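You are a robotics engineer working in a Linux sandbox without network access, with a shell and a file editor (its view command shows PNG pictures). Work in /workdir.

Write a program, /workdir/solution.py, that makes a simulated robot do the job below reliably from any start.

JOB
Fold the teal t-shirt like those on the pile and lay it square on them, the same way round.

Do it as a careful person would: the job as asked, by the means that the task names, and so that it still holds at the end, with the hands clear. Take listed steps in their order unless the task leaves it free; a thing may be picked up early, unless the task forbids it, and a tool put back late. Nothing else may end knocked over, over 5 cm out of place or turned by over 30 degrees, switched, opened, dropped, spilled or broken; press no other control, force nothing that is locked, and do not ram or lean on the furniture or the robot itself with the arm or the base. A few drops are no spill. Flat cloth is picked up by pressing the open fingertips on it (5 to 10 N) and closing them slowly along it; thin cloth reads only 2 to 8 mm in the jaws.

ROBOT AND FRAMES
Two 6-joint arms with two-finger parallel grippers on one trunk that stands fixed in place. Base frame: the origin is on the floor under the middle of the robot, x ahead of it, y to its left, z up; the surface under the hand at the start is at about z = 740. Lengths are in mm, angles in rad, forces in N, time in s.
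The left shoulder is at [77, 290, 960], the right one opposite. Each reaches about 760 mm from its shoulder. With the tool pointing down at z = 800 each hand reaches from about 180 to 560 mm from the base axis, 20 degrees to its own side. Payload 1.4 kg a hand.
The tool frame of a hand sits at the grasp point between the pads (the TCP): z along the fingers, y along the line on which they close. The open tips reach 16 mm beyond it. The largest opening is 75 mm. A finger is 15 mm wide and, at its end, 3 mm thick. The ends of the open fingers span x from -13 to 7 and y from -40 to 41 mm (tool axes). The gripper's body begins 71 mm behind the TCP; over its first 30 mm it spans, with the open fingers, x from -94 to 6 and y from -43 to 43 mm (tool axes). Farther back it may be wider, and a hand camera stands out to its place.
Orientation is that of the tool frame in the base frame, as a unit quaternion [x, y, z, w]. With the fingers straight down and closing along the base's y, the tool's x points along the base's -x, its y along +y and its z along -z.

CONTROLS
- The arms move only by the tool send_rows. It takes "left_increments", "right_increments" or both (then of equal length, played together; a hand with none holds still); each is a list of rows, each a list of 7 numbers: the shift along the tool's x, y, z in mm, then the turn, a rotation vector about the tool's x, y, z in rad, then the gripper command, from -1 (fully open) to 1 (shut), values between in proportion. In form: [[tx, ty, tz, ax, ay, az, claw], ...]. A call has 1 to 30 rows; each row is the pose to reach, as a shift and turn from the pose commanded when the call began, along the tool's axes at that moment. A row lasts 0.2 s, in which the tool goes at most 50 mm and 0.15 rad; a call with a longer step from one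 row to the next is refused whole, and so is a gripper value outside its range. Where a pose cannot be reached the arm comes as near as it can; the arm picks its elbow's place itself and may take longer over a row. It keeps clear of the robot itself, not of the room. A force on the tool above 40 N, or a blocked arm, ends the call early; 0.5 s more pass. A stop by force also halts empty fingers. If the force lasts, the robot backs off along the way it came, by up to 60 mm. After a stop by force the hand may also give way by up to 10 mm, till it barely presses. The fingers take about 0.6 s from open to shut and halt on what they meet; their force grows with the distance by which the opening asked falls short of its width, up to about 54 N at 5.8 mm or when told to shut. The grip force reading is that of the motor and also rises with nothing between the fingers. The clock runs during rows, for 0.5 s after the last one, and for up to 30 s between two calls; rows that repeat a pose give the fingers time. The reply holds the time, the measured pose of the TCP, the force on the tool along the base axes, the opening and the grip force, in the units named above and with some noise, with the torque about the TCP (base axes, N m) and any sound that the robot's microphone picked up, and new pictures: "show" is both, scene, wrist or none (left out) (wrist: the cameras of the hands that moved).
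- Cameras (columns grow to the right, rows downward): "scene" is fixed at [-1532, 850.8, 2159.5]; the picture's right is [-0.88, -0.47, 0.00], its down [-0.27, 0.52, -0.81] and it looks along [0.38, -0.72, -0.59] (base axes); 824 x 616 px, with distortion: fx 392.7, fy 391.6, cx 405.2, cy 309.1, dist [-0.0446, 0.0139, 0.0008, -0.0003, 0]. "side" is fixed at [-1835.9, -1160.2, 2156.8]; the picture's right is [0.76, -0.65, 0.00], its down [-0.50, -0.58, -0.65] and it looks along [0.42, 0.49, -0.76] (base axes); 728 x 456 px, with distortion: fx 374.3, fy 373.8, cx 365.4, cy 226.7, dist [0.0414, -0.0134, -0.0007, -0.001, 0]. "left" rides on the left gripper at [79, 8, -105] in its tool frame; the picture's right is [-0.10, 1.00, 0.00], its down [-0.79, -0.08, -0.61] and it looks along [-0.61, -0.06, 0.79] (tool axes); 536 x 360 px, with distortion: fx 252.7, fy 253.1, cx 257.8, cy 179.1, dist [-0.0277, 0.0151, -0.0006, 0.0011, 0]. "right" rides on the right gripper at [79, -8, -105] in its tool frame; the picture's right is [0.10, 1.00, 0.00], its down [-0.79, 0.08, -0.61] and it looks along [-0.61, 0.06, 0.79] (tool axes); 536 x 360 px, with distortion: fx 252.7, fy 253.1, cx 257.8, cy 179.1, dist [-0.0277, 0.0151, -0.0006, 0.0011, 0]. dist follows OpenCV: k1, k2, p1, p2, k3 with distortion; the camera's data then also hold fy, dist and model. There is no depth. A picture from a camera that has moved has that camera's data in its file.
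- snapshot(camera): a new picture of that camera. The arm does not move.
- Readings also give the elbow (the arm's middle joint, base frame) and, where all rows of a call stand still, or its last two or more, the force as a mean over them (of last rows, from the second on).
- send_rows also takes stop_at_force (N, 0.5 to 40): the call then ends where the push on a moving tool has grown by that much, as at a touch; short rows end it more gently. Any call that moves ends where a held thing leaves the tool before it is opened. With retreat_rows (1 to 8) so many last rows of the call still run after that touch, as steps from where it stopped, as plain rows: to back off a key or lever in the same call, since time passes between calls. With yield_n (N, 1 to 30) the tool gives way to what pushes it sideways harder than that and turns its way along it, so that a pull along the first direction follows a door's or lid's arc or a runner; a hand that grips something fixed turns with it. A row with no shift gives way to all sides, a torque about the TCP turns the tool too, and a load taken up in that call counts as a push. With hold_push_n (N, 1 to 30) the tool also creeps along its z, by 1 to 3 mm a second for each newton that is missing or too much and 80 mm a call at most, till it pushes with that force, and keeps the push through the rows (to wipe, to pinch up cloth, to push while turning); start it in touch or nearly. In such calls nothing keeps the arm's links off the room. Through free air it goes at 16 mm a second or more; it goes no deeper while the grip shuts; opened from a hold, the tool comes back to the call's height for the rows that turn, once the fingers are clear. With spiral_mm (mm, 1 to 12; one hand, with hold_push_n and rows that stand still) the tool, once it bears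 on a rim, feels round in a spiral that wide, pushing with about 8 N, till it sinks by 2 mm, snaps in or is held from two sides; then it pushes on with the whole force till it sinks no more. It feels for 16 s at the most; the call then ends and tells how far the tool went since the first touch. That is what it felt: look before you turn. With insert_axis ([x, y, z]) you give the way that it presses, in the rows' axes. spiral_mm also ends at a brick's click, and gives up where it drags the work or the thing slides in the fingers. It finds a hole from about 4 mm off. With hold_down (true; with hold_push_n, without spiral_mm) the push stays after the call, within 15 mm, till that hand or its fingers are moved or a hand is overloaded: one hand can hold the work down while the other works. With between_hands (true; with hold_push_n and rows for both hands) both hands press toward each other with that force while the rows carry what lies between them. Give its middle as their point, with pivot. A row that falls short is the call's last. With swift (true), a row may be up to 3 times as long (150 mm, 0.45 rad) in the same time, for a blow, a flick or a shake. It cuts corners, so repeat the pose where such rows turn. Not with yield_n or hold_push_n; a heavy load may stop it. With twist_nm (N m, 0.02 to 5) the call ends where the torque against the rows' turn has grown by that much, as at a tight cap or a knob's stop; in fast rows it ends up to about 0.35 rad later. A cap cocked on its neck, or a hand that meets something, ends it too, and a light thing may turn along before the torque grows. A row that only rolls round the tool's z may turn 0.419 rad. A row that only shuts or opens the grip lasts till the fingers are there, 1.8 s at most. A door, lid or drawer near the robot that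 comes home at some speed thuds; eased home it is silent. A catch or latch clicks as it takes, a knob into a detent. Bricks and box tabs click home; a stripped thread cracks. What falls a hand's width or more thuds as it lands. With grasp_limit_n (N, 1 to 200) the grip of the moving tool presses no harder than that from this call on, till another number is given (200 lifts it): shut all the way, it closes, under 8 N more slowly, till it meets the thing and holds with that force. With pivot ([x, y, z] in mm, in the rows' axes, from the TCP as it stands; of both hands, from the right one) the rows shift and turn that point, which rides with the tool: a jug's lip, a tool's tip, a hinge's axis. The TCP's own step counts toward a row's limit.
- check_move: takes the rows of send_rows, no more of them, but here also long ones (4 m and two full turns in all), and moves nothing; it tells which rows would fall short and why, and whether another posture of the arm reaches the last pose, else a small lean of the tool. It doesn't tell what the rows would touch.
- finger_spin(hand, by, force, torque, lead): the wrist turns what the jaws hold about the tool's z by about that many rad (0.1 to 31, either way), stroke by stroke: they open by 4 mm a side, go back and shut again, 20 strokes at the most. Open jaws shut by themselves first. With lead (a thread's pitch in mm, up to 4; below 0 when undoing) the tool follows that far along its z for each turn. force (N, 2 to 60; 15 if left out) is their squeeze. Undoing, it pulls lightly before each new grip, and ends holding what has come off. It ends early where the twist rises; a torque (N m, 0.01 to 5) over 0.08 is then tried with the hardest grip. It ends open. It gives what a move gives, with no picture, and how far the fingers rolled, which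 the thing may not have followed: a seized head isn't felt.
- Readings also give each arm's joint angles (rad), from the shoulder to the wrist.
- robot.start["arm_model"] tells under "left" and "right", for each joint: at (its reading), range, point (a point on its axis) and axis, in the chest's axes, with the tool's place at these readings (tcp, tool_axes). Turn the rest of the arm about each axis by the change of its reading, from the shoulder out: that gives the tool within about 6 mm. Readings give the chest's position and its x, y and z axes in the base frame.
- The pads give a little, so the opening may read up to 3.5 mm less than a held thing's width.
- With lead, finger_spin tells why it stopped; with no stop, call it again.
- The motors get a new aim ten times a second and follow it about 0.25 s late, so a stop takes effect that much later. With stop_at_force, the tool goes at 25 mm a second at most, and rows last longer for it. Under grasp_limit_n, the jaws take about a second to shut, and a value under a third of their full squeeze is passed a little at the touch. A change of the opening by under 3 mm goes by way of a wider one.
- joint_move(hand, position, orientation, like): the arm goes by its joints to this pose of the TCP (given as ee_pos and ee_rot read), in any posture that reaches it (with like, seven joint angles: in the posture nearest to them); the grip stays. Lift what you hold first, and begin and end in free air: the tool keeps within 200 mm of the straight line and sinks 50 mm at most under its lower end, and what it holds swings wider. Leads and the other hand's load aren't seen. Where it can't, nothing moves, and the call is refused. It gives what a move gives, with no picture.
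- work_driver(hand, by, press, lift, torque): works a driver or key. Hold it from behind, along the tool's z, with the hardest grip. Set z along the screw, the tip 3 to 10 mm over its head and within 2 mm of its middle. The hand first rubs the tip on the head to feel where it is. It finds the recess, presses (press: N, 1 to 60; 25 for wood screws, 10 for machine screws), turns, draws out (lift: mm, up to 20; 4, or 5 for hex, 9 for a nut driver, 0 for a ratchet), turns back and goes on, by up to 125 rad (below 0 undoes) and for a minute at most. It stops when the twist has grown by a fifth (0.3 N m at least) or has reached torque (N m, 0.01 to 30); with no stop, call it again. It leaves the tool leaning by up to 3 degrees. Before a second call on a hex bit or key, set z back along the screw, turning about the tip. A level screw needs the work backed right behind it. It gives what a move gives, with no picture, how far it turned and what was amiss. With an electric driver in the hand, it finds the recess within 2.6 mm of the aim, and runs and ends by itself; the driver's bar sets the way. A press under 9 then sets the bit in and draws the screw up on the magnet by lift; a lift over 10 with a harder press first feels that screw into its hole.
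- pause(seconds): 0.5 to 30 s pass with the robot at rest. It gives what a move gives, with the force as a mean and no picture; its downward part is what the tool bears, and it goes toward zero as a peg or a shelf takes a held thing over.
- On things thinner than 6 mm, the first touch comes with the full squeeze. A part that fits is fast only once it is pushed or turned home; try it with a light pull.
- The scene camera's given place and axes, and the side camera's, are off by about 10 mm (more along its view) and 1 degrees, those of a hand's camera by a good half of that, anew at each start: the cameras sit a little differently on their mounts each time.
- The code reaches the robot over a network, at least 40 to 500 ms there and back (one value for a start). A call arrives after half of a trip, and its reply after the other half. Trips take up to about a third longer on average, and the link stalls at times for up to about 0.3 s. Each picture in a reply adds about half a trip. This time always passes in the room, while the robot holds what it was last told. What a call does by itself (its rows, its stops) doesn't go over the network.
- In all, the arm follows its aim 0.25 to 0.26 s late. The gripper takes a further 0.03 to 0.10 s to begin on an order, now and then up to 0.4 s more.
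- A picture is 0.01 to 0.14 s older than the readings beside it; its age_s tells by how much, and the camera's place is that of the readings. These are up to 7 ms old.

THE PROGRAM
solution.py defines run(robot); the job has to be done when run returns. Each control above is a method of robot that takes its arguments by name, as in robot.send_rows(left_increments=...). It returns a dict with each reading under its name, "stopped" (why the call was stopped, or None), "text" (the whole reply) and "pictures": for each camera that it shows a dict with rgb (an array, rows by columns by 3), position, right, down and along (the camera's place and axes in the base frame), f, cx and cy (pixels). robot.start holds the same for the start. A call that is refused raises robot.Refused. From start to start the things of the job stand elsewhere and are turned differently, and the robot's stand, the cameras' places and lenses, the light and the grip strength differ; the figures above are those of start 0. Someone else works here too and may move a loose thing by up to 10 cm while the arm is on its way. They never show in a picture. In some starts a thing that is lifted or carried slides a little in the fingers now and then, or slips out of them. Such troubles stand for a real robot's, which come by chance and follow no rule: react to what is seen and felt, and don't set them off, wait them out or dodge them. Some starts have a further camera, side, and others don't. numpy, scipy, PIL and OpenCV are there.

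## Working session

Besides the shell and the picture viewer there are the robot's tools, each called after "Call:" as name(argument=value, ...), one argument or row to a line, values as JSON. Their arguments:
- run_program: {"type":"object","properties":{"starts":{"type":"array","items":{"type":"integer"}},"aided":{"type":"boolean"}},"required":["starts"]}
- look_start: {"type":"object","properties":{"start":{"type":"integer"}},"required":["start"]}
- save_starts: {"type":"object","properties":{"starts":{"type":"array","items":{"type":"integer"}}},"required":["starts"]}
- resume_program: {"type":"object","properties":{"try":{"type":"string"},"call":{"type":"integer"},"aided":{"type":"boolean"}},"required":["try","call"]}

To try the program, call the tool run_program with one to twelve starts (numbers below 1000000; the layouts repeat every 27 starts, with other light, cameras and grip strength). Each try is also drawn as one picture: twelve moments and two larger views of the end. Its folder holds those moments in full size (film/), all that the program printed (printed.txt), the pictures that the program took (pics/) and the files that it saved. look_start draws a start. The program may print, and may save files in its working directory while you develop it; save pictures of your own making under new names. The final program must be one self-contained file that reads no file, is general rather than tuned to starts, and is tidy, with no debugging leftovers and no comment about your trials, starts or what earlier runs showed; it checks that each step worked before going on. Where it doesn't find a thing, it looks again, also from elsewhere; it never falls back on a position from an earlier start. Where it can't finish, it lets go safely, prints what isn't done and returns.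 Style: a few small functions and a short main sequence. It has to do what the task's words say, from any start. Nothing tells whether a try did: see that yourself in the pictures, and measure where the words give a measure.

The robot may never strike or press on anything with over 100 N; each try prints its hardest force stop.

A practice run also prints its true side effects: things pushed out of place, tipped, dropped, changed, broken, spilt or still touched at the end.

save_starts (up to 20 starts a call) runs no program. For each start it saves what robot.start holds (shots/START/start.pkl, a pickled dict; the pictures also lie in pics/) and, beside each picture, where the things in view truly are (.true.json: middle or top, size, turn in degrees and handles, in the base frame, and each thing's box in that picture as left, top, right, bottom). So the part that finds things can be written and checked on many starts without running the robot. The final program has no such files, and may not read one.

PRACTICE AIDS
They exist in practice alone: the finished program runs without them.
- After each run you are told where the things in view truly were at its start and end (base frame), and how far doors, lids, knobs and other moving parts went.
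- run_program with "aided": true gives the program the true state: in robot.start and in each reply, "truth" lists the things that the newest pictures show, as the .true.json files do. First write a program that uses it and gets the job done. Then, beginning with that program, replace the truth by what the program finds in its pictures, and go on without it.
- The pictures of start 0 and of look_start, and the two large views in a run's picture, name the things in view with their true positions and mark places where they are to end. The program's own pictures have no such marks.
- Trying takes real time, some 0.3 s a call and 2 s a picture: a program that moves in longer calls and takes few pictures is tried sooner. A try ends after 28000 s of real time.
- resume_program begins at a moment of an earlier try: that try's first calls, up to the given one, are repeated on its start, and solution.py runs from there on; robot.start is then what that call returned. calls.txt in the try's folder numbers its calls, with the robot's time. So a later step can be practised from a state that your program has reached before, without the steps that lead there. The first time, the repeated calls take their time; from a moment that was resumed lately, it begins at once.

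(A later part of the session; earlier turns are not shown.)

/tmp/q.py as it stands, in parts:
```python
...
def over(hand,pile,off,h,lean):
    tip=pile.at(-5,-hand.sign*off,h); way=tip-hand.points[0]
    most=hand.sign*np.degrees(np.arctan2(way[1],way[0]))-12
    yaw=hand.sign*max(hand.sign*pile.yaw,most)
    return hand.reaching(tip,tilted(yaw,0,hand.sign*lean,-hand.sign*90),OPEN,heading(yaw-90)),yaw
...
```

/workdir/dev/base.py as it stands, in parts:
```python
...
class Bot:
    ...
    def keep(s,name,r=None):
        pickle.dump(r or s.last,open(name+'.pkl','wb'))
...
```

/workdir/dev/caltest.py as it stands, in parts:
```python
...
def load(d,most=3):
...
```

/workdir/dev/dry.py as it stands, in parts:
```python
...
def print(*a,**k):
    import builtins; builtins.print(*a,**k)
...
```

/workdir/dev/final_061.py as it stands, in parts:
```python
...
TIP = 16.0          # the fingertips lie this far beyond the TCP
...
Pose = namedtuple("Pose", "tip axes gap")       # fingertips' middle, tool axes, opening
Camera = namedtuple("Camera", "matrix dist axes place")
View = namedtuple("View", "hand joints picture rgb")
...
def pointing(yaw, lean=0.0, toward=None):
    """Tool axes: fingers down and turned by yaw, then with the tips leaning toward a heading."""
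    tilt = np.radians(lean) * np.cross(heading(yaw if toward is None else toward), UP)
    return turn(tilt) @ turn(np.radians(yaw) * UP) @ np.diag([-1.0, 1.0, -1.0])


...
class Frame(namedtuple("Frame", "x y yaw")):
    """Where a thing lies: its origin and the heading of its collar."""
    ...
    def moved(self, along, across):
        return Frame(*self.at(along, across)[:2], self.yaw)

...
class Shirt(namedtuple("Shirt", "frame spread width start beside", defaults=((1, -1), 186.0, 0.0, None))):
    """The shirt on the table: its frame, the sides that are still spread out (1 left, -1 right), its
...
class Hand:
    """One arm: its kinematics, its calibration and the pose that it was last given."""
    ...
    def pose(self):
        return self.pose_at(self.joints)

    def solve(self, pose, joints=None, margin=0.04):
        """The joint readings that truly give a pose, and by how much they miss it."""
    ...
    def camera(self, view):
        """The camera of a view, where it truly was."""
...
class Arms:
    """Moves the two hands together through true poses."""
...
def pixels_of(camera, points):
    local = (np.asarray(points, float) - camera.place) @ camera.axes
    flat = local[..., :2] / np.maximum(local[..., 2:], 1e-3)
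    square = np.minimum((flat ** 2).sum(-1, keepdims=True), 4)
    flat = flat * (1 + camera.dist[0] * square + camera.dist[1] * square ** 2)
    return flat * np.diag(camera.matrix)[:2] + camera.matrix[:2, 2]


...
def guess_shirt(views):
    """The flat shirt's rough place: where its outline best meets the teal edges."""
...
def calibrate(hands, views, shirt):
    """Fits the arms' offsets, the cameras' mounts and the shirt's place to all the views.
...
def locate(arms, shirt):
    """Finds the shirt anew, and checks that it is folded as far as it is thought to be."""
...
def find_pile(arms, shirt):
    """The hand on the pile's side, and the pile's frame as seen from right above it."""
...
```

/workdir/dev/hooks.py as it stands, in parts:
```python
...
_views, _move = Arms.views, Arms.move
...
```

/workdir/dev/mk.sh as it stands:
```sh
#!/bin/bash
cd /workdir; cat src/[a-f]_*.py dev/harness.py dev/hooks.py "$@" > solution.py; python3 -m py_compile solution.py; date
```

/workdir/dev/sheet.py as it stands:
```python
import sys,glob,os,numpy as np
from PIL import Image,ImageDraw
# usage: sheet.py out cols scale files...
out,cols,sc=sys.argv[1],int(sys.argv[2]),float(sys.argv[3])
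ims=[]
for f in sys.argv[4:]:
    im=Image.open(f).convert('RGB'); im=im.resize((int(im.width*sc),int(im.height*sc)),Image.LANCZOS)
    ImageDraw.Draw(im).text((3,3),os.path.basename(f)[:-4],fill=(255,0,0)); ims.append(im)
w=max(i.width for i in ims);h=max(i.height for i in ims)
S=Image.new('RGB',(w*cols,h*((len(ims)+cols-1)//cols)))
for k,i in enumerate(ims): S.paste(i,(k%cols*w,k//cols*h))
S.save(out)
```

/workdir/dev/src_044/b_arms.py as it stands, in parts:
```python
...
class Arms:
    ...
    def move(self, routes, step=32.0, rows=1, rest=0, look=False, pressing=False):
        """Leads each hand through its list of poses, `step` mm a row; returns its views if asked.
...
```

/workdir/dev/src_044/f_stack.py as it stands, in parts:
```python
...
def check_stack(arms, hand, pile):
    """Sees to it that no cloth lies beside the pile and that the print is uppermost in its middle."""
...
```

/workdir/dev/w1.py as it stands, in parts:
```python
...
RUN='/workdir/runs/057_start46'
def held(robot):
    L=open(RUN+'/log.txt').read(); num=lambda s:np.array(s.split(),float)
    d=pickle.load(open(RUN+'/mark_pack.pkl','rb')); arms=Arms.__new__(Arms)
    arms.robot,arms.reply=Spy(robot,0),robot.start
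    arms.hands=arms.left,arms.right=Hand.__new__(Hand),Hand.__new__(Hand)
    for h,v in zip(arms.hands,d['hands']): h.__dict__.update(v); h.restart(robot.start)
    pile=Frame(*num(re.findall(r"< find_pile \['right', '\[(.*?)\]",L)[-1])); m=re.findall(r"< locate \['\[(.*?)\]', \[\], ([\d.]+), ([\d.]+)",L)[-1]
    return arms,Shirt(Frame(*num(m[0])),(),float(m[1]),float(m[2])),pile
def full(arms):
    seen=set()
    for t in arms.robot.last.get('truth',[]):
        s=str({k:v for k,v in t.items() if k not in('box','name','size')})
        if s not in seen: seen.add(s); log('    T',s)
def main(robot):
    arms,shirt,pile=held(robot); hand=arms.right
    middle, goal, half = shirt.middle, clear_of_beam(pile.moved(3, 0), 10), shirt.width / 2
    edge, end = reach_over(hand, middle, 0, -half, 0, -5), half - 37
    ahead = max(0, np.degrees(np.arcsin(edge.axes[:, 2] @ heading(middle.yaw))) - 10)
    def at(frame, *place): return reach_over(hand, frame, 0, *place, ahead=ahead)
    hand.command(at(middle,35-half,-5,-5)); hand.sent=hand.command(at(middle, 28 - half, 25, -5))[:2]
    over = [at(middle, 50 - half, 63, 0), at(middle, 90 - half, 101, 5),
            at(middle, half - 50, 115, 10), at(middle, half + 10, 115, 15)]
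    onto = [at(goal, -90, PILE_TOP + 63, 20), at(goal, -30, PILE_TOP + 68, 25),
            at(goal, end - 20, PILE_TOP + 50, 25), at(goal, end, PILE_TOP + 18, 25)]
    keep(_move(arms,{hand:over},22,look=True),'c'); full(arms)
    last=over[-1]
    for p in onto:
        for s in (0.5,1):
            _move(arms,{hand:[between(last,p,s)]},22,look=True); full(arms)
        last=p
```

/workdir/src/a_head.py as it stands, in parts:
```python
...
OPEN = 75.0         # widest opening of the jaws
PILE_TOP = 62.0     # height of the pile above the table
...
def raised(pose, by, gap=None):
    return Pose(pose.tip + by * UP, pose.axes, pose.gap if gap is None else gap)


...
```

Call:
resume_program(
  try="061_start1056",
  call=72,
  aided=true,
)

```text
start 1056: the program ran to its end; ended at 162 s after 1 calls; force stops 0; side effects: lw tee is still touched; picture: runs/063_start1056/film.png
truly, at the start (base frame, mm): teal t-shirt middle [488.0, 111.0, 742.0]; folded teal t-shirt middle [469.0, -346.0, 792.0], turned -104.0 degrees; folded teal t-shirt middle [478.0, -356.0, 771.0], turned -103.0 degrees; folded teal t-shirt middle [473.0, -347.0, 750.0], turned -105.0 degrees
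truly, at the end (base frame, mm): teal t-shirt middle [460.0, -335.0, 825.0]; folded teal t-shirt middle [457.0, -409.0, 792.0], turned -107.0 degrees; folded teal t-shirt middle [474.0, -365.0, 794.0], turned -109.0 degrees; folded teal t-shirt middle [468.0, -361.0, 750.0], turned -100.0 degrees
{'stopped': None, 'right_ee_pos': [447.1, -408.7, 830.1], 'right_ee_rot': [0.11, 0.913, 0.182, 0.349], 'right_wrist_force': [0.5, 0.7, 3.2], 'right_moment': [0.05, 0.08, -0.07], 'right_gripper_width': 8.4, 'right_grasp_force': 19.1, 'right_joint angles': [-0.496, 0.396, 0.0, 2.162, -0.017, 0.993, -0.072], 'right_elbow': [167.3, -358.2, 1205.0]}
: 74.9
left_grasp_force: 0.0
left_joint angles: [-0.012, 0.396, 0.0, 1.541, 1.267, 1.559, -0.026]
left_elbow: [181.8, 301.2, 1200.7]
right_ee_pos: [447.1, -408.7, 830.1]
right_ee_rot: [0.11, 0.913, 0.182, 0.349]
right_wrist_force: [0.5, 0.7, 3.2]
right_moment: [0.05, 0.08, -0.07]
right_gripper_width: 8.4
right_grasp_force: 19.1
right_joint angles: [-0.496, 0.396, 0.0, 2.162, -0.017, 0.993, -0.072]
right_elbow: [167.3, -358.2, 1205.0]
right joints allow a turn about the tool's z of: [2.269, -1.92]
chest position: [-0.0, 0.1, 960.1]
chest axes: [[1.0, 0.0, 0.0], [0.0, 1.0, 0.0], [0.0, 0.0, 1.0]]
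{'name': 'teal t-shirt', 'centre': [460.0, -335.0, 825.0], 'corners': [[532.0, -438.0, 830.0], [577.0, -265.0, 831.0], [394.0, -239.0, 811.0], [383.0, -401.0, 843.0]], 'top_z': 877.0}
{'name': 'folded teal t-shirt', 'centre': [457.0, -409.0, 792.0], 'size': [189.0, 229.0, 21.0], 'yaw': -107.0, 'tilt': 0, 'foot_top_z': [781.0, 802.0]}
{'name': 'folded teal t-shirt', 'centre': [474.0, -365.0, 794.0], 'size': [189.0, 229.0, 21.0], 'yaw': -109.0, 'tilt': 0, 'foot_top_z': [737.0, 851.0]}
{'name': 'folded teal t-shirt', 'centre': [468.0, -361.0, 750.0], 'size': [189.0, 229.0, 21.0], 'yaw': -100.0, 'tilt': 0, 'foot_top_z': [738.0, 762.0]}
```

Call:
save_starts(
  starts=[1056,1047],
)

```text
shots/1056: start.pkl, pics/000_scene.true.json, pics/000_right.true.json, pics/000_left.true.json, pics/000_side.true.json
shots/1047: start.pkl, pics/000_scene.true.json, pics/000_right.true.json, pics/000_left.true.json, pics/000_side.true.json
```

```bash
cd /workdir && cp dev/final_061.py solution.py; cat runs/062_*/printed.txt runs/063_*/printed.txt; python3 dev/sheet.py dev/t.png 2 1.3 $(ls runs/062_start1056/pics/*right.png | tail -1) $(ls runs/063_start1056/pics/*right.png | tail -1)
```

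```text
{'stopped': None, 'right_ee_pos': [545.3, -23.9, 770.5], 'right_ee_rot': [0.099, 0.933, -0.087, 0.335], 'right_wrist_force': [0.5, -0.7, -0.4], 'right_moment': [0.03, -0.04, -0.06], 'right_gripper_width': 8.5, 'right_grasp_force': 19.5, 'right_joint angles': [0.637, 1.08, 0.0, 1.103, 0.522, 2.147, 0.717], 'right_elbow': [263.3, -150.2, 1085.0]}
 74.9
left_grasp_force: 0.0
left_joint angles: [-0.012, 0.396, 0.0, 1.541, 1.267, 1.559, -0.026]
left_elbow: [181.8, 301.2, 1200.7]
right_ee_pos: [545.3, -23.9, 770.5]
right_ee_rot: [0.099, 0.933, -0.087, 0.335]
right_wrist_force: [0.5, -0.7, -0.4]
right_moment: [0.03, -0.04, -0.06]
right_gripper_width: 8.5
right_grasp_force: 19.5
right_joint angles: [0.637, 1.08, 0.0, 1.103, 0.522, 2.147, 0.717]
right_elbow: [263.3, -150.2, 1085.0]
right joints allow a turn about the tool's z of: [1.222, -2.793]
chest position: [-0.0, 0.1, 960.1]
chest axes: [[1.0, 0.0, 0.0], [0.0, 1.0, 0.0], [0.0, 0.0, 1.0]]
{'name': 'teal t-shirt', 'centre': [526.0, -86.0, 752.0], 'corners': [[610.0, -201.0, 745.0], [643.0, -12.0, 752.0], [459.0, 29.0, 751.0], [421.0, -166.0, 755.0]], 'top_z': 782.0}
{'name': 'folded teal t-shirt', 'centre': [473.0, -347.0, 750.0], 'size': [189.0, 229.0, 21.0], 'yaw': -105.0, 'tilt': 0, 'foot_top_z': [738.0, 762.0]}
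{'name': 'folded teal t-shirt', 'centre': [469.0, -346.0, 792.0], 'size': [189.0, 229.0, 21.0], 'yaw': -104.0, 'tilt': 0, 'foot_top_z': [782.0, 802.0]}
{'name': 'folded teal t-shirt', 'centre': [478.0, -356.0, 771.0], 'size': [189.0, 229.0, 21.0], 'yaw': -103.0, 'tilt': 0, 'foot_top_z': [758.0, 783.0]}
{'stopped': None, 'right_ee_pos': [447.1, -408.7, 830.1], 'right_ee_rot': [0.11, 0.913, 0.182, 0.349], 'right_wrist_force': [0.5, 0.7, 3.2], 'right_moment': [0.05, 0.08, -0.07], 'right_gripper_width': 8.4, 'right_grasp_force': 19.1, 'right_joint angles': [-0.496, 0.396, 0.0, 2.162, -0.017, 0.993, -0.072], 'right_elbow': [167.3, -358.2, 1205.0]}
: 74.9
left_grasp_force: 0.0
left_joint angles: [-0.012, 0.396, 0.0, 1.541, 1.267, 1.559, -0.026]
left_elbow: [181.8, 301.2, 1200.7]
right_ee_pos: [447.1, -408.7, 830.1]
right_ee_rot: [0.11, 0.913, 0.182, 0.349]
right_wrist_force: [0.5, 0.7, 3.2]
right_moment: [0.05, 0.08, -0.07]
right_gripper_width: 8.4
right_grasp_force: 19.1
right_joint angles: [-0.496, 0.396, 0.0, 2.162, -0.017, 0.993, -0.072]
right_elbow: [167.3, -358.2, 1205.0]
right joints allow a turn about the tool's z of: [2.269, -1.92]
chest position: [-0.0, 0.1, 960.1]
chest axes: [[1.0, 0.0, 0.0], [0.0, 1.0, 0.0], [0.0, 0.0, 1.0]]
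{'name': 'teal t-shirt', 'centre': [460.0, -335.0, 825.0], 'corners': [[532.0, -438.0, 830.0], [577.0, -265.0, 831.0], [394.0, -239.0, 811.0], [383.0, -401.0, 843.0]], 'top_z': 877.0}
{'name': 'folded teal t-shirt', 'centre': [457.0, -409.0, 792.0], 'size': [189.0, 229.0, 21.0], 'yaw': -107.0, 'tilt': 0, 'foot_top_z': [781.0, 802.0]}
{'name': 'folded teal t-shirt', 'centre': [474.0, -365.0, 794.0], 'size': [189.0, 229.0, 21.0], 'yaw': -109.0, 'tilt': 0, 'foot_top_z': [737.0, 851.0]}
{'name': 'folded teal t-shirt', 'centre': [468.0, -361.0, 750.0], 'size': [189.0, 229.0, 21.0], 'yaw': -100.0, 'tilt': 0, 'foot_top_z': [738.0, 762.0]}
```

View /workdir/dev/t.png

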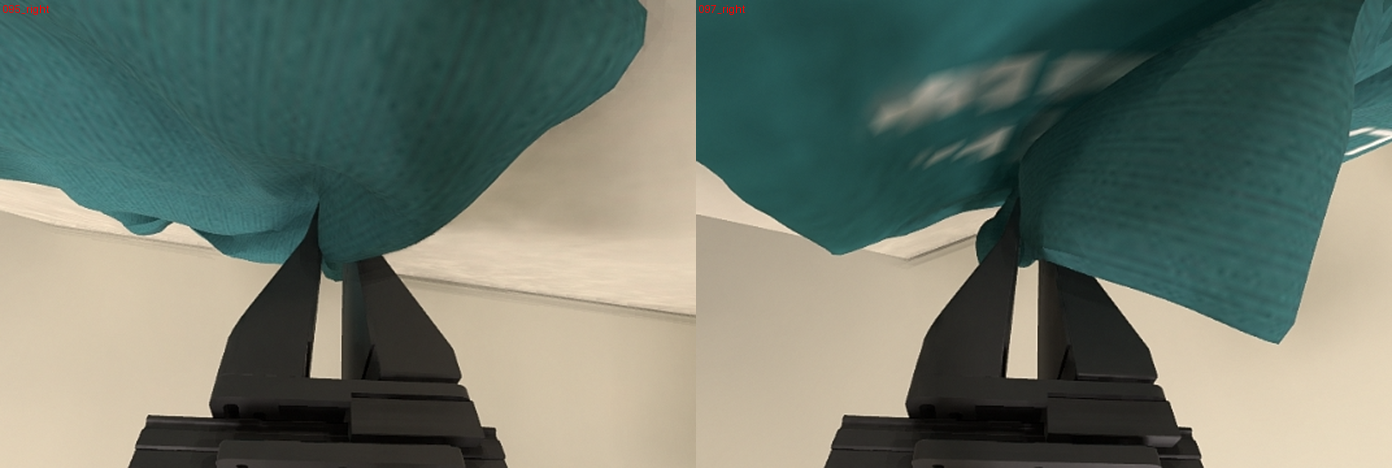

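```bash
cd /workdir && cat > dev/y1.py <<'EOF'
# rebuilds the calibration and the frames of an unaided try from its pictures
import pickle,glob,sys,json,os
exec(open('/workdir/dev/final_061.py').read())
np.set_printoptions(precision=1,suppress=True,linewidth=200)
r=sys.argv[1]; k=r.split('start')[1]
class Rb: start=pickle.load(open(f'/workdir/shots/{k}/start.pkl','rb'))
arms=Arms(Rb)
def view(f):
    side=f.split('_')[-1][:-4]; h=getattr(arms,side); raw=Hand(Rb.start,side); p0=Rb.start['pictures'][side]
    p=json.load(open(f[:-4]+'.json')); p['rgb']=cv2.imread(f)[...,::-1]; p['position']=np.array(p['position'])
    L=lambda p:Rotation.from_matrix(np.array([p['right'],p['down'],p['along']]).T).as_matrix()
    tcp,ax=raw.sent; A=L(p)@L(p0).T@ax; T=p['position']-A@ax.T@(p0['position']-tcp)
    j,m=raw.solve(Pose(T+TIP*A[:,2],A,75),margin=0); assert m<1,(f,m)
    return View(h,j,p,(p['rgb']*h.balance).astype(np.float32))
if __name__=='__main__':
    V=[view(f'{r}/pics/00{n}_{s}.png') for n in (1,2,3) for s in ('left','right')]
    print(calibrate(arms.hands,V,guess_shirt(V)))
    F=sorted(glob.glob(r+'/pics/*_right.png')); Q=[]
    look_down=lambda *a: view(Q.pop(0) if len(Q)>1 else Q[0])
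    g=Frame(*eval(sys.argv[2])); s=Shirt(g.moved(-332,252),(),195,220,g)
    Q[:]=F[-5:-4]; s=locate(arms,s); Q[:]=F[-4:-2]; pile=find_pile(arms,s)[1]
    os.makedirs(f'dev/m{k}',exist_ok=True)
    open(f'dev/m{k}/log.txt','w').write(f"< locate ['{np.array(s.frame)}', [], {s.width:.1f}, {s.start:.1f}\n< find_pile ['right', '{np.array(pile)}']\n")
    pickle.dump(dict(hands=[dict(h.__dict__) for h in arms.hands]),open(f'dev/m{k}/mark_pack.pkl','wb')); print(open(f'dev/m{k}/log.txt').read())
EOF
python3 dev/y1.py runs/061_start1056 "(469,-346,-14)"
cat > dev/y2.py <<'EOF'
import pickle,itertools
exec(open('/workdir/dev/final_061.py').read())
st=pickle.load(open('/workdir/shots/0/start.pkl','rb')); h=Hand(st,'left'); v=h.view(st); c0=h.camera(v); p0=h.pose
P=np.array([405,-235,765.]); out=[]
for x,y,z,yaw,lean,tw in itertools.product((480,530,570),(-160,-110,-60),(775,),(-90,-110,-130,-150),(25,45),(-50,-80)):
    ax=pointing(yaw,lean,tw); pose=Pose(np.array([x,y,z],float),ax,75); j,m=h.solve(pose,h.zero,0.1)
    if m>1 or j[2]<0.7: continue
    cam=Camera(c0.matrix,c0.dist,ax@p0.axes.T@c0.axes,pose.tip+ax@p0.axes.T@(c0.place-p0.tip)); px=pixels_of(cam,P); d=cam.place-P
    if 40<px[0]<500 and 30<px[1]<220: out.append((round(np.degrees(np.arctan2(d[1],d[0]))),(x,y,z,yaw,lean,tw),px.round(),cam.place.round()))
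for o in sorted(out,key=lambda o:o[0])[:10]: print(o)
EOF
python3 dev/y2.py
```

```text
(Frame(x=np.float64(257.81085908093775), y=np.float64(86.25938998681382), yaw=np.float64(6.010507023202986)), np.float64(0.8726674025920437))
< locate ['[210.9 -24.3 -11.1]', [], 201.0, 220.9
< find_pile ['right', '[ 472.7 -342.4  -12.3]']

(54, (480, -160, 775, -150, 45, -80), array([272., 213.]), array([539., -49., 846.]))
(59, (480, -160, 775, -130, 45, -80), array([238., 212.]), array([524., -33., 828.]))
(60, (480, -110, 775, -150, 45, -80), array([299., 201.]), array([539.,   1., 846.]))
(63, (570, -60, 775, -90, 45, -80), array([131., 207.]), array([567.,  81., 806.]))
(65, (480, -160, 775, -110, 45, -80), array([204., 203.]), array([503., -23., 814.]))
(65, (480, -110, 775, -130, 45, -80), array([262., 207.]), array([524.,  17., 828.]))
(65, (480, -60, 775, -150, 45, -80), array([319., 192.]), array([539.,  51., 846.]))
(65, (530, -110, 775, -90, 45, -80), array([144., 199.]), array([527.,  31., 806.]))
(65, (530, -60, 775, -110, 45, -80), array([208., 220.]), array([553.,  77., 814.]))
(68, (480, -60, 775, -130, 45, -80), array([280., 203.]), array([524.,  67., 828.]))
```

```bash
cd /workdir && sed -e "s#^RUN=.*#RUN='/workdir/dev/m1056'#" -e 's/for p in onto:/for p,n in zip(onto,(3,4,4)):/' -e 's/for s in (0.5,1):/for s in np.arange(1,n+1)\/n:/' dev/w1.py > dev/w3.py && dev/mk.sh dev/w3.py
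```

```text
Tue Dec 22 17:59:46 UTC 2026
```

Call:
resume_program(
  try="061_start1056",
  call=71,
  aided=true,
)

```text
start 1056: the program ran to its end; ended at 169 s after 12 calls; force stops 0; side effects: lw tee is still touched; picture: runs/065_start1056/film.png
truly, at the start (base frame, mm): teal t-shirt middle [488.0, 111.0, 742.0]; folded teal t-shirt middle [469.0, -346.0, 792.0], turned -104.0 degrees; folded teal t-shirt middle [478.0, -356.0, 771.0], turned -103.0 degrees; folded teal t-shirt middle [473.0, -347.0, 750.0], turned -105.0 degrees
truly, at the end (base frame, mm): teal t-shirt middle [468.0, -326.0, 824.0]; folded teal t-shirt middle [468.0, -358.0, 792.0], turned -102.0 degrees; folded teal t-shirt middle [478.0, -356.0, 771.0], turned -103.0 degrees; folded teal t-shirt middle [473.0, -347.0, 750.0], turned -105.0 degrees
```

```bash
cd /workdir && cp dev/final_061.py solution.py; cut -c1-200 runs/064_start1056/log.txt; python3 dev/sheet.py dev/s.png 4 0.9 $(ls runs/064_start1056/v*.png | tail -12)
```

```text
cut: runs/064_start1056/log.txt: No such file or directory
ls: cannot access 'runs/064_start1056/v*.png': No such file or directory
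Traceback (most recent call last):
  File "/workdir/dev/sheet.py", line 9, in <module>
    w=max(i.width for i in ims);h=max(i.height for i in ims)
ValueError: max() iterable argument is empty
```

View /workdir/dev/s.png

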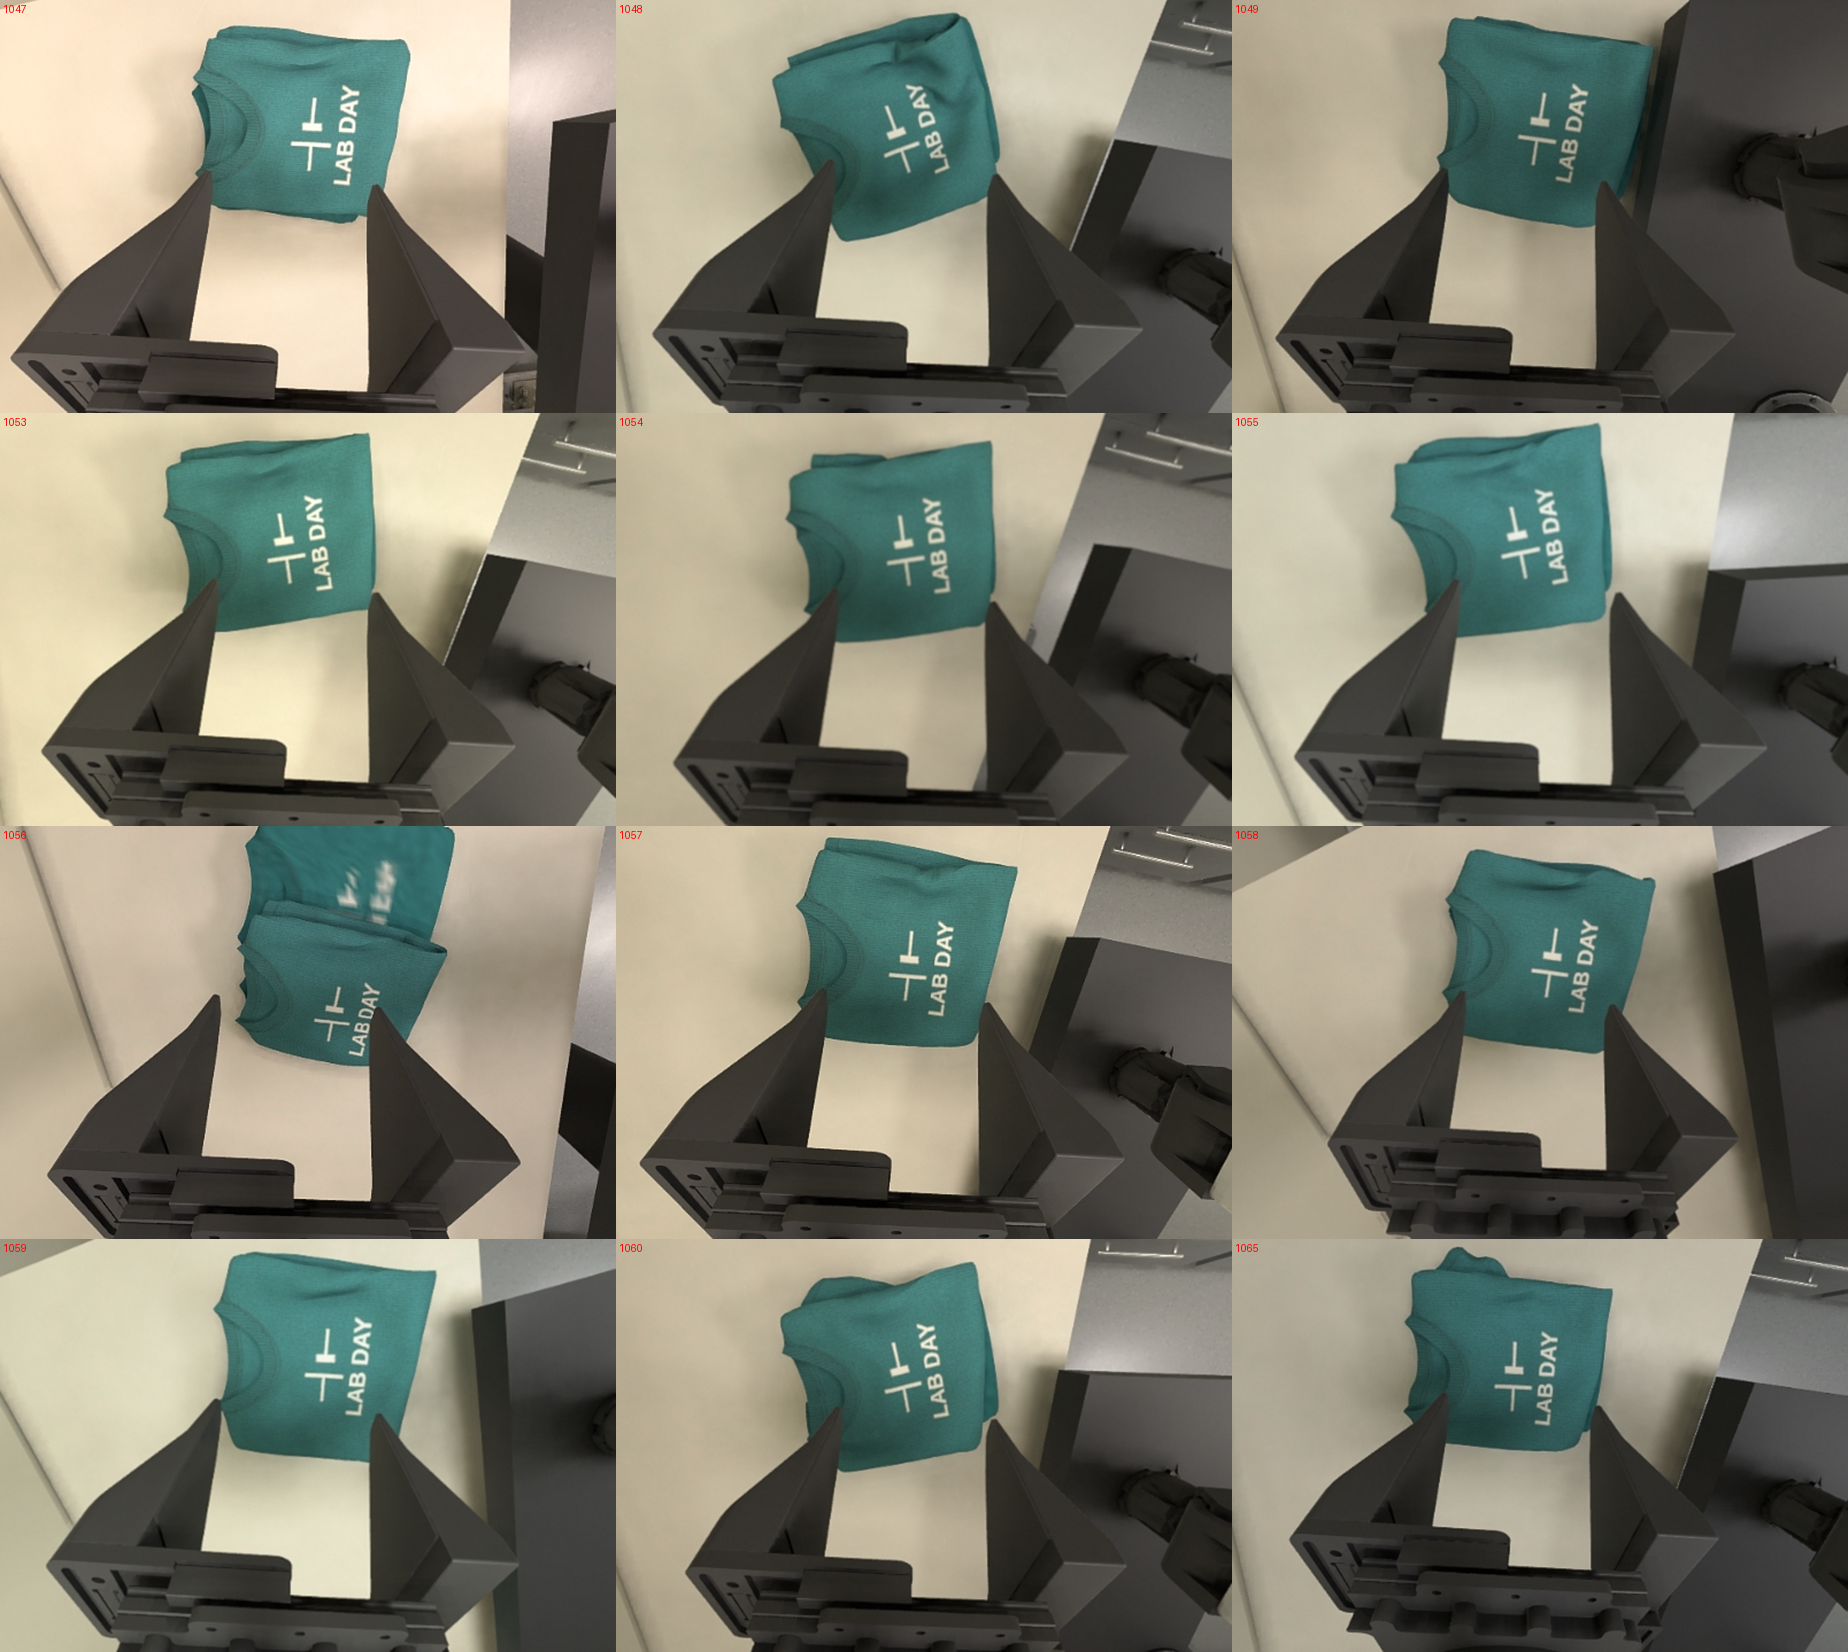

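```bash
cd /workdir && grep -v "'yaw'" runs/065_start1056/log.txt | cut -c1-170; python3 dev/sheet.py dev/s.png 3 0.9 $(ls runs/065_start1056/v*.png | tail -12 | head -6)
```

```text
[1] send_rows t=159.2 real 21 r:[507.1, -214.3, 857.4] F[3.4, 0.3, -0.4] w8.4
    T {'centre': [507.0, -183.0, 792.0], 'corners': [[592.0, -232.0, 851.0], [639.0, -157.0, 749.0], [410.0, -150.0, 776.0], [422.0, -211.0, 746.0]], 'top_z': 875.0}
[2] send_rows t=160.1 real 6 r:[501.2, -232.1, 861.9] F[3.2, -0.3, -0.6] w8.4
    T {'centre': [503.0, -198.0, 796.0], 'corners': [[586.0, -253.0, 856.0], [636.0, -171.0, 756.0], [408.0, -162.0, 780.0], [422.0, -217.0, 741.0]], 'top_z': 880.0}
[3] send_rows t=160.9 real 6 r:[493.2, -252.5, 864.9] F[2.0, -0.6, -1.1] w8.4
    T {'centre': [499.0, -214.0, 799.0], 'corners': [[601.0, -252.0, 803.0], [622.0, -176.0, 750.0], [415.0, -168.0, 774.0], [418.0, -220.0, 754.0]], 'top_z': 884.0}
[4] send_rows t=161.8 real 6 r:[486.5, -271.7, 869.1] F[2.3, -0.6, -0.1] w8.4
    T {'centre': [493.0, -230.0, 803.0], 'corners': [[575.0, -286.0, 868.0], [614.0, -188.0, 749.0], [410.0, -182.0, 781.0], [412.0, -234.0, 827.0]], 'top_z': 888.0}
[5] send_rows t=162.7 real 7 r:[485.1, -286.1, 871.7] F[2.9, 0.1, -0.8] w8.4
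    T {'centre': [492.0, -240.0, 806.0], 'corners': [[573.0, -300.0, 871.0], [609.0, -194.0, 746.0], [410.0, -189.0, 788.0], [412.0, -245.0, 832.0]], 'top_z': 892.0}
[6] send_rows t=163.5 real 7 r:[481.3, -300.3, 872.9] F[2.5, -0.6, -1.0] w8.6
    T {'centre': [489.0, -249.0, 809.0], 'corners': [[570.0, -314.0, 873.0], [607.0, -203.0, 753.0], [409.0, -196.0, 781.0], [409.0, -261.0, 843.0]], 'top_z': 894.0}
[7] send_rows t=164.4 real 7 r:[477.9, -314.8, 873.9] F[2.1, -0.9, -0.4] w8.6
    T {'centre': [485.0, -259.0, 812.0], 'corners': [[567.0, -328.0, 873.0], [598.0, -203.0, 748.0], [404.0, -206.0, 787.0], [405.0, -275.0, 845.0]], 'top_z': 898.0}
[8] send_rows t=165.2 real 8 r:[472.4, -328.5, 874.2] F[1.3, 0.6, -0.6] w8.6
    T {'centre': [480.0, -269.0, 815.0], 'corners': [[561.0, -344.0, 872.0], [592.0, -217.0, 749.0], [398.0, -215.0, 792.0], [400.0, -287.0, 847.0]], 'top_z': 902.0}
[9] send_rows t=166.0 real 8 r:[468.5, -344.5, 870.7] F[-0.8, 0.0, 0.1] w8.6
    T {'centre': [477.0, -280.0, 818.0], 'corners': [[558.0, -361.0, 869.0], [592.0, -224.0, 770.0], [398.0, -219.0, 774.0], [397.0, -306.0, 857.0]], 'top_z': 902.0}
[10] send_rows t=166.9 real 8 r:[463.4, -361.0, 863.9] F[-2.3, 0.7, -1.1] w8.6
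    T {'centre': [473.0, -292.0, 819.0], 'corners': [[553.0, -377.0, 860.0], [589.0, -228.0, 774.0], [399.0, -220.0, 771.0], [409.0, -349.0, 879.0]], 'top_z': 901.0}
[11] send_rows t=167.7 real 8 r:[462.0, -380.0, 862.4] F[-2.1, 1.5, 0.0] w8.6
    T {'centre': [471.0, -308.0, 822.0], 'corners': [[552.0, -395.0, 860.0], [585.0, -237.0, 787.0], [399.0, -222.0, 776.0], [406.0, -370.0, 876.0]], 'top_z': 899.0}
[12] send_rows t=168.6 real 9 r:[457.7, -397.6, 858.4] F[-1.3, 1.7, -0.7] w8.6
    T {'centre': [468.0, -326.0, 824.0], 'corners': [[548.0, -413.0, 856.0], [584.0, -252.0, 800.0], [404.0, -224.0, 790.0], [401.0, -390.0, 871.0]], 'top_z': 896.0}
```

View /workdir/dev/s.png

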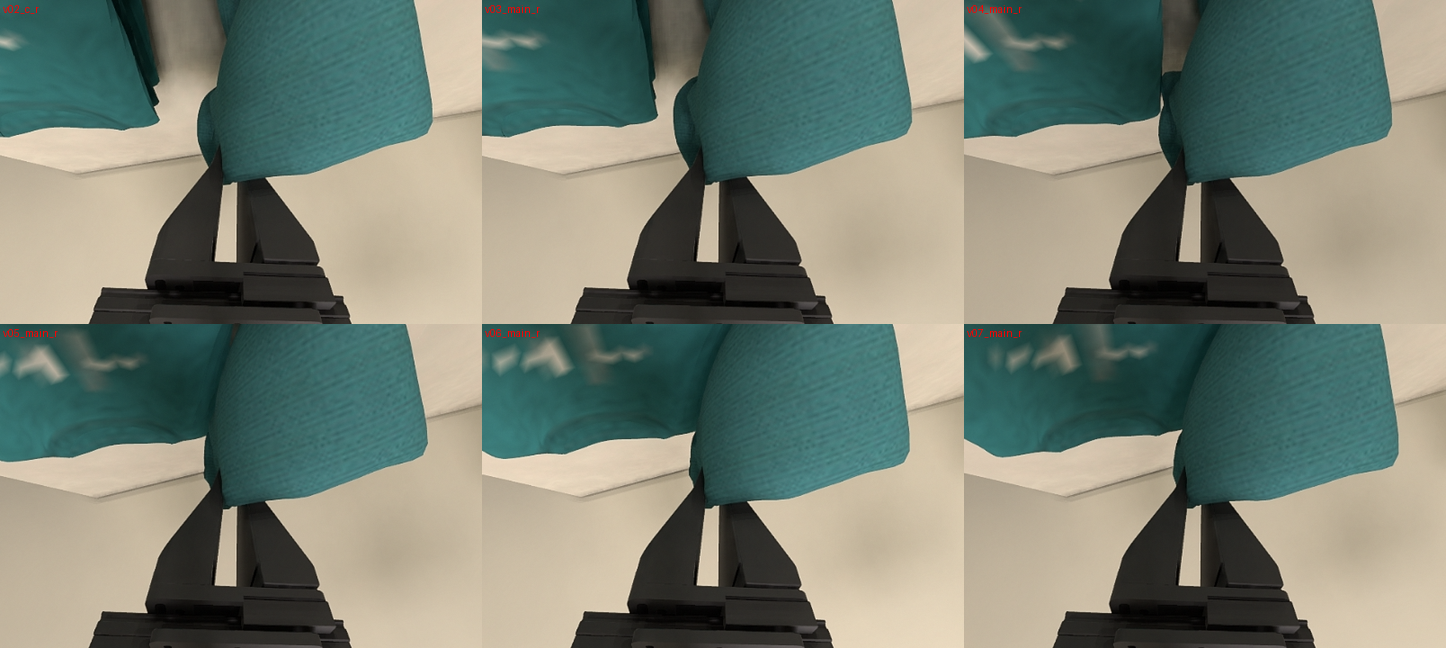

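```bash
cd /workdir && python3 - <<'EOF'
s=open('dev/w1.py').read()
s=s.replace("def held(robot):\n","def held(robot):\n    RUN={54:'/workdir/dev/m1056',35:'/workdir/runs/057_start46'}[int(robot.start['right_ee_pos'][0]//10)]\n")
i=s.index("    over = [")
s=s[:i]+'''    over = [at(middle, 50 - half, 63, 0), at(middle, 90 - half, 101, 5),
            at(middle, half - 50, 135, 5), at(middle, half, 185, 5), at(goal, -130, PILE_TOP + 138, 5)]
    onto = [at(goal, -65, PILE_TOP + 138, 12), at(goal, -10, PILE_TOP + 110, 20),
            at(goal, end - 20, PILE_TOP + 58, 25), at(goal, end, PILE_TOP + 18, 25)]
    L=arms.left; obs=Pose(np.array([pile.x+60,130,850.]),pointing(-95,58),OPEN)
    _move(arms,{hand:over},22)
    keep(_move(arms,{hand:over[-1:],L:[obs]},look=True),'h'); full(arms)
    _move(arms,{hand:onto},22,look=False)
    arms.move({hand: [raised(hand.pose, 2, 30)]}, rows=3)
    arms.move({hand: [at(goal, end + 25, PILE_TOP + 42, 25, 30), at(goal, end + 25, PILE_TOP + 90, 20, 30)]}, step=14)
    _move(arms,{L:[obs._replace(tip=np.array([pile.x+20,-60,830.]))]},look=True)
    check_stack(arms, hand, pile)
'''
open('dev/w4.py','w').write(s)
EOF
dev/mk.sh dev/w4.py
```

```text
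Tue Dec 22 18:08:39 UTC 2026
```

Call:
resume_program(
  try="061_start1056",
  call=71,
  aided=true,
)

```text
start 1056: the program ran to its end; ended at 178 s after 7 calls; force stops 0; side effects: none; picture: runs/066_start1056/film.png
truly, at the start (base frame, mm): teal t-shirt middle [488.0, 111.0, 742.0]; folded teal t-shirt middle [469.0, -346.0, 792.0], turned -104.0 degrees; folded teal t-shirt middle [478.0, -356.0, 771.0], turned -103.0 degrees; folded teal t-shirt middle [473.0, -347.0, 750.0], turned -105.0 degrees
truly, at the end (base frame, mm): teal t-shirt middle [465.0, -329.0, 813.0]; folded teal t-shirt middle [469.0, -349.0, 792.0], turned -103.0 degrees; folded teal t-shirt middle [478.0, -356.0, 771.0], turned -103.0 degrees; folded teal t-shirt middle [473.0, -347.0, 750.0], turned -105.0 degrees
```

```bash
cd /workdir; r=$(ls -d runs/*_start1056 | tail -1); cut -c1-170 $r/log.txt; python3 dev/sheet.py dev/s.png 2 1.3 $r/v*_h_?.png $(ls $r/v*main_l.png | tail -1) $r/v*check_stack_r.png
```

```text
[1] send_rows t=160.0 real 36 r:[499.8, -227.1, 947.9] F[3.3, 0.6, 0.2] w8.5
[2] send_rows t=164.2 real 39 l:[538.0, 153.9, 859.6] F[-4.1, -1.4, -0.2] w74.9 r:[498.0, -227.2, 946.8] F[2.0, 1.1, -0.3] w8.5
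    T {'centre': [497.0, -222.0, 849.0], 'corners': [[583.0, -275.0, 762.0], [595.0, -183.0, 880.0], [450.0, -151.0, 924.0], [416.0, -233.0, 782.0]], 'top_z': 959.0}
    T {'centre': [469.0, -346.0, 792.0], 'yaw': -104.0, 'tilt': 0, 'foot_top_z': [782.0, 802.0]}
    T {'centre': [478.0, -356.0, 771.0], 'yaw': -103.0, 'tilt': 0, 'foot_top_z': [758.0, 783.0]}
    T {'centre': [473.0, -347.0, 750.0], 'yaw': -105.0, 'tilt': 0, 'foot_top_z': [738.0, 762.0]}
[3] send_rows t=167.7 real 36 r:[454.0, -412.3, 831.0] F[0.1, 0.4, 2.4] w8.4
[4] send_rows t=168.9 real 14 r:[452.8, -413.3, 830.1] F[-0.3, 0.6, -0.5] w29.7
       main r aim [ 462.1 -405.1  822. ] err [ 3.6 -1.7 -1.8]
[5] send_rows t=170.9 real 19 r:[454.7, -439.8, 903.3] F[-0.5, -0.4, -1.3] w29.7
       main r aim [ 456.8 -429.5  892. ] err [10.5 -5.2  0.6]
[6] send_rows t=172.9 real 2 l:[495.4, -38.7, 836.4] F[-3.2, 1.7, 0.5] w74.9
> check_stack
[7] send_rows t=177.6 real 4 l:[374.2, 301.9, 940.7] F[-2.2, 0.1, -0.7] w74.9 r:[474.2, -337.1, 1024.3] F[-4.1, -1.5, -1.9] w75.1
       check_stack r aim [ 468.9 -336.4 1010. ] err [ 8.8 -2.8 -0.4] l aim [380. 300. 920.] err [-4.7  1.1  3.7]
<! check_stack the shirt does not lie within the pile's edges
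    truth {'centre': [465.0, -329.0, 813.0], 'corners': [[536.0, -447.0, 812.0], [565.0, -230.0, 783.0], [405.0, -221.0, 803.0], [355.0, -411.0, 835.0]], 'top_z': 848.0}
    pile [469.0, -349.0, 792.0] -103.0
    pile [478.0, -356.0, 771.0] -103.0
    pile [473.0, -347.0, 750.0] -105.0
Traceback (most recent call last):
  File "solution.py", line 945, in run
    try: main(robot)
         ~~~~^^^^^^^
  File "solution.py", line 1027, in main
    check_stack(arms, hand, pile)
    ~~~~~~~~~~~^^^^^^^^^^^^^^^^^^
  File "solution.py", line 968, in g
    try: r = f(*a, **k)
             ~^^^^^^^^^
  File "solution.py", line 851, in check_stack
    raise Trouble("the shirt does not lie within the pile's edges")
<run_path>.Trouble: the shirt does not lie within the pile's edges
```

View /workdir/dev/s.png

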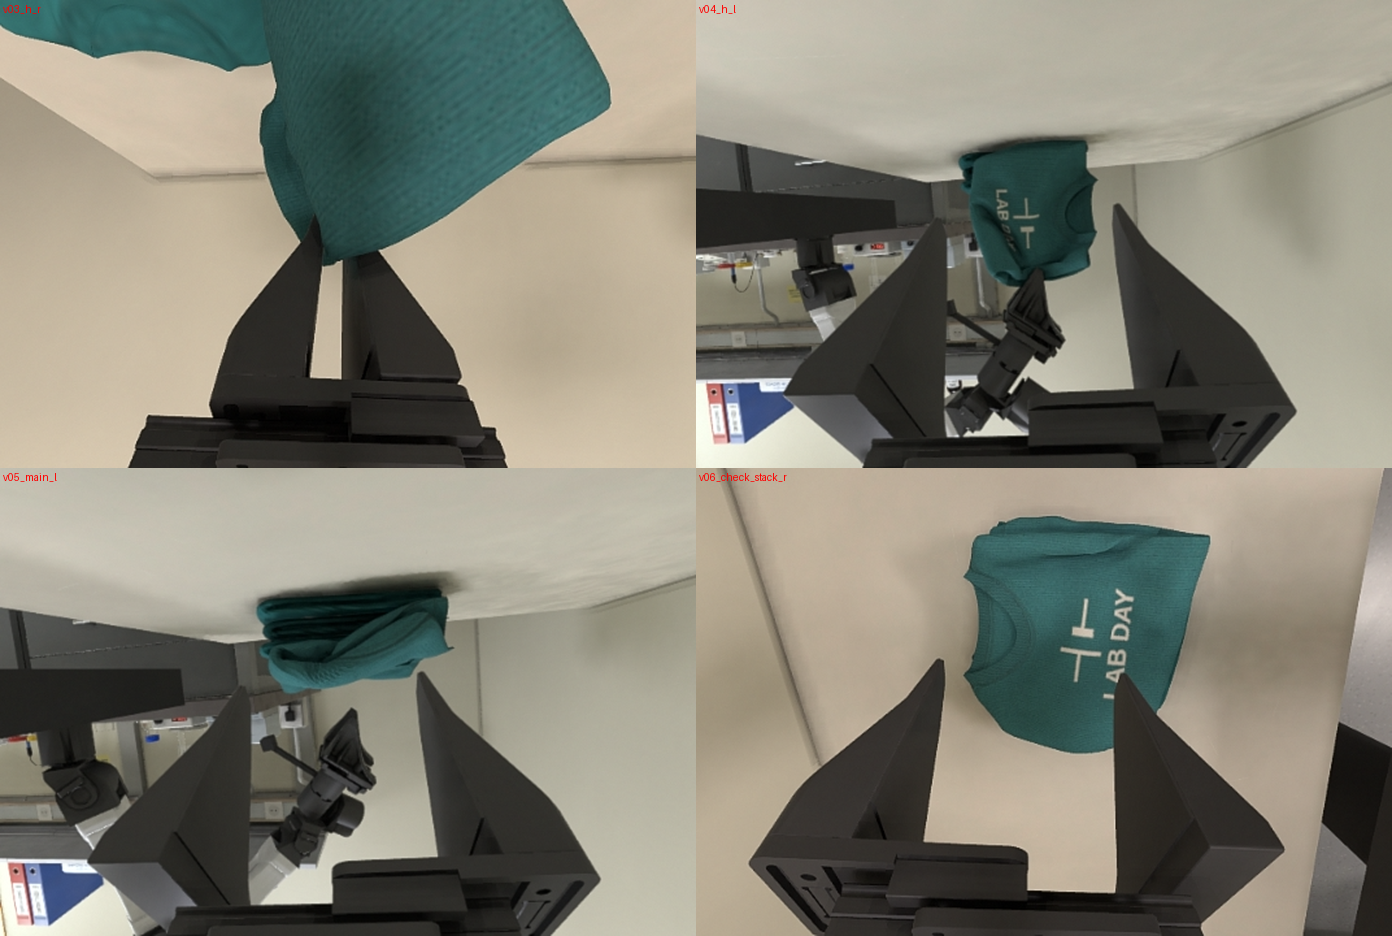

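```bash
cd /workdir && cp dev/final_061.py solution.py; cat > dev/y3.py <<'EOF'
import sys,glob,cv2,numpy as np
T=[]
for r in sys.argv[1:]:
    star=r.endswith('*'); r='runs/'+r.rstrip('*')
    F=sorted(glob.glob(r+'/v*_locate_r.png'))[-1:] or sorted(glob.glob(r+'/pics/*_right.png'))[-5:-4]
    im=cv2.imread(F[0]); f=im.astype(float); m=((f[...,1]-f[...,2])/(f[...,1]+f[...,2]+10)>0.15).astype(np.uint8)
    n,l,s,c=cv2.connectedComponentsWithStats(m); i=1+s[1:,4].argmax(); x=int(np.clip(c[i,0]-110,0,316))
    t=cv2.resize(im[:200,x:x+220],None,fx=1.4,fy=1.4,interpolation=cv2.INTER_CUBIC); t=np.clip(t*1.5,0,255).astype(np.uint8)
    cv2.putText(t,r[5:]+('  JUMP' if star else ''),(4,272),0,0.5,(0,0,255),1); T.append(t)
while len(T)%6: T.append(T[0]*0)
cv2.imwrite('dev/s.png',np.vstack([np.hstack(T[i:i+6]) for i in range(0,len(T),6)]))
EOF
python3 dev/y3.py '057_start46*' '057_start10*' '057_start1006*' '061_start1047*' '061_start1056*' '044_start1026*' 057_start19 057_start1012 057_start1038 057_start48 057_start50 061_start1060 043_start46 043_start1006 039_start1012 039_start1020 039_start57 039_start1002
```

```text
(no output)
```

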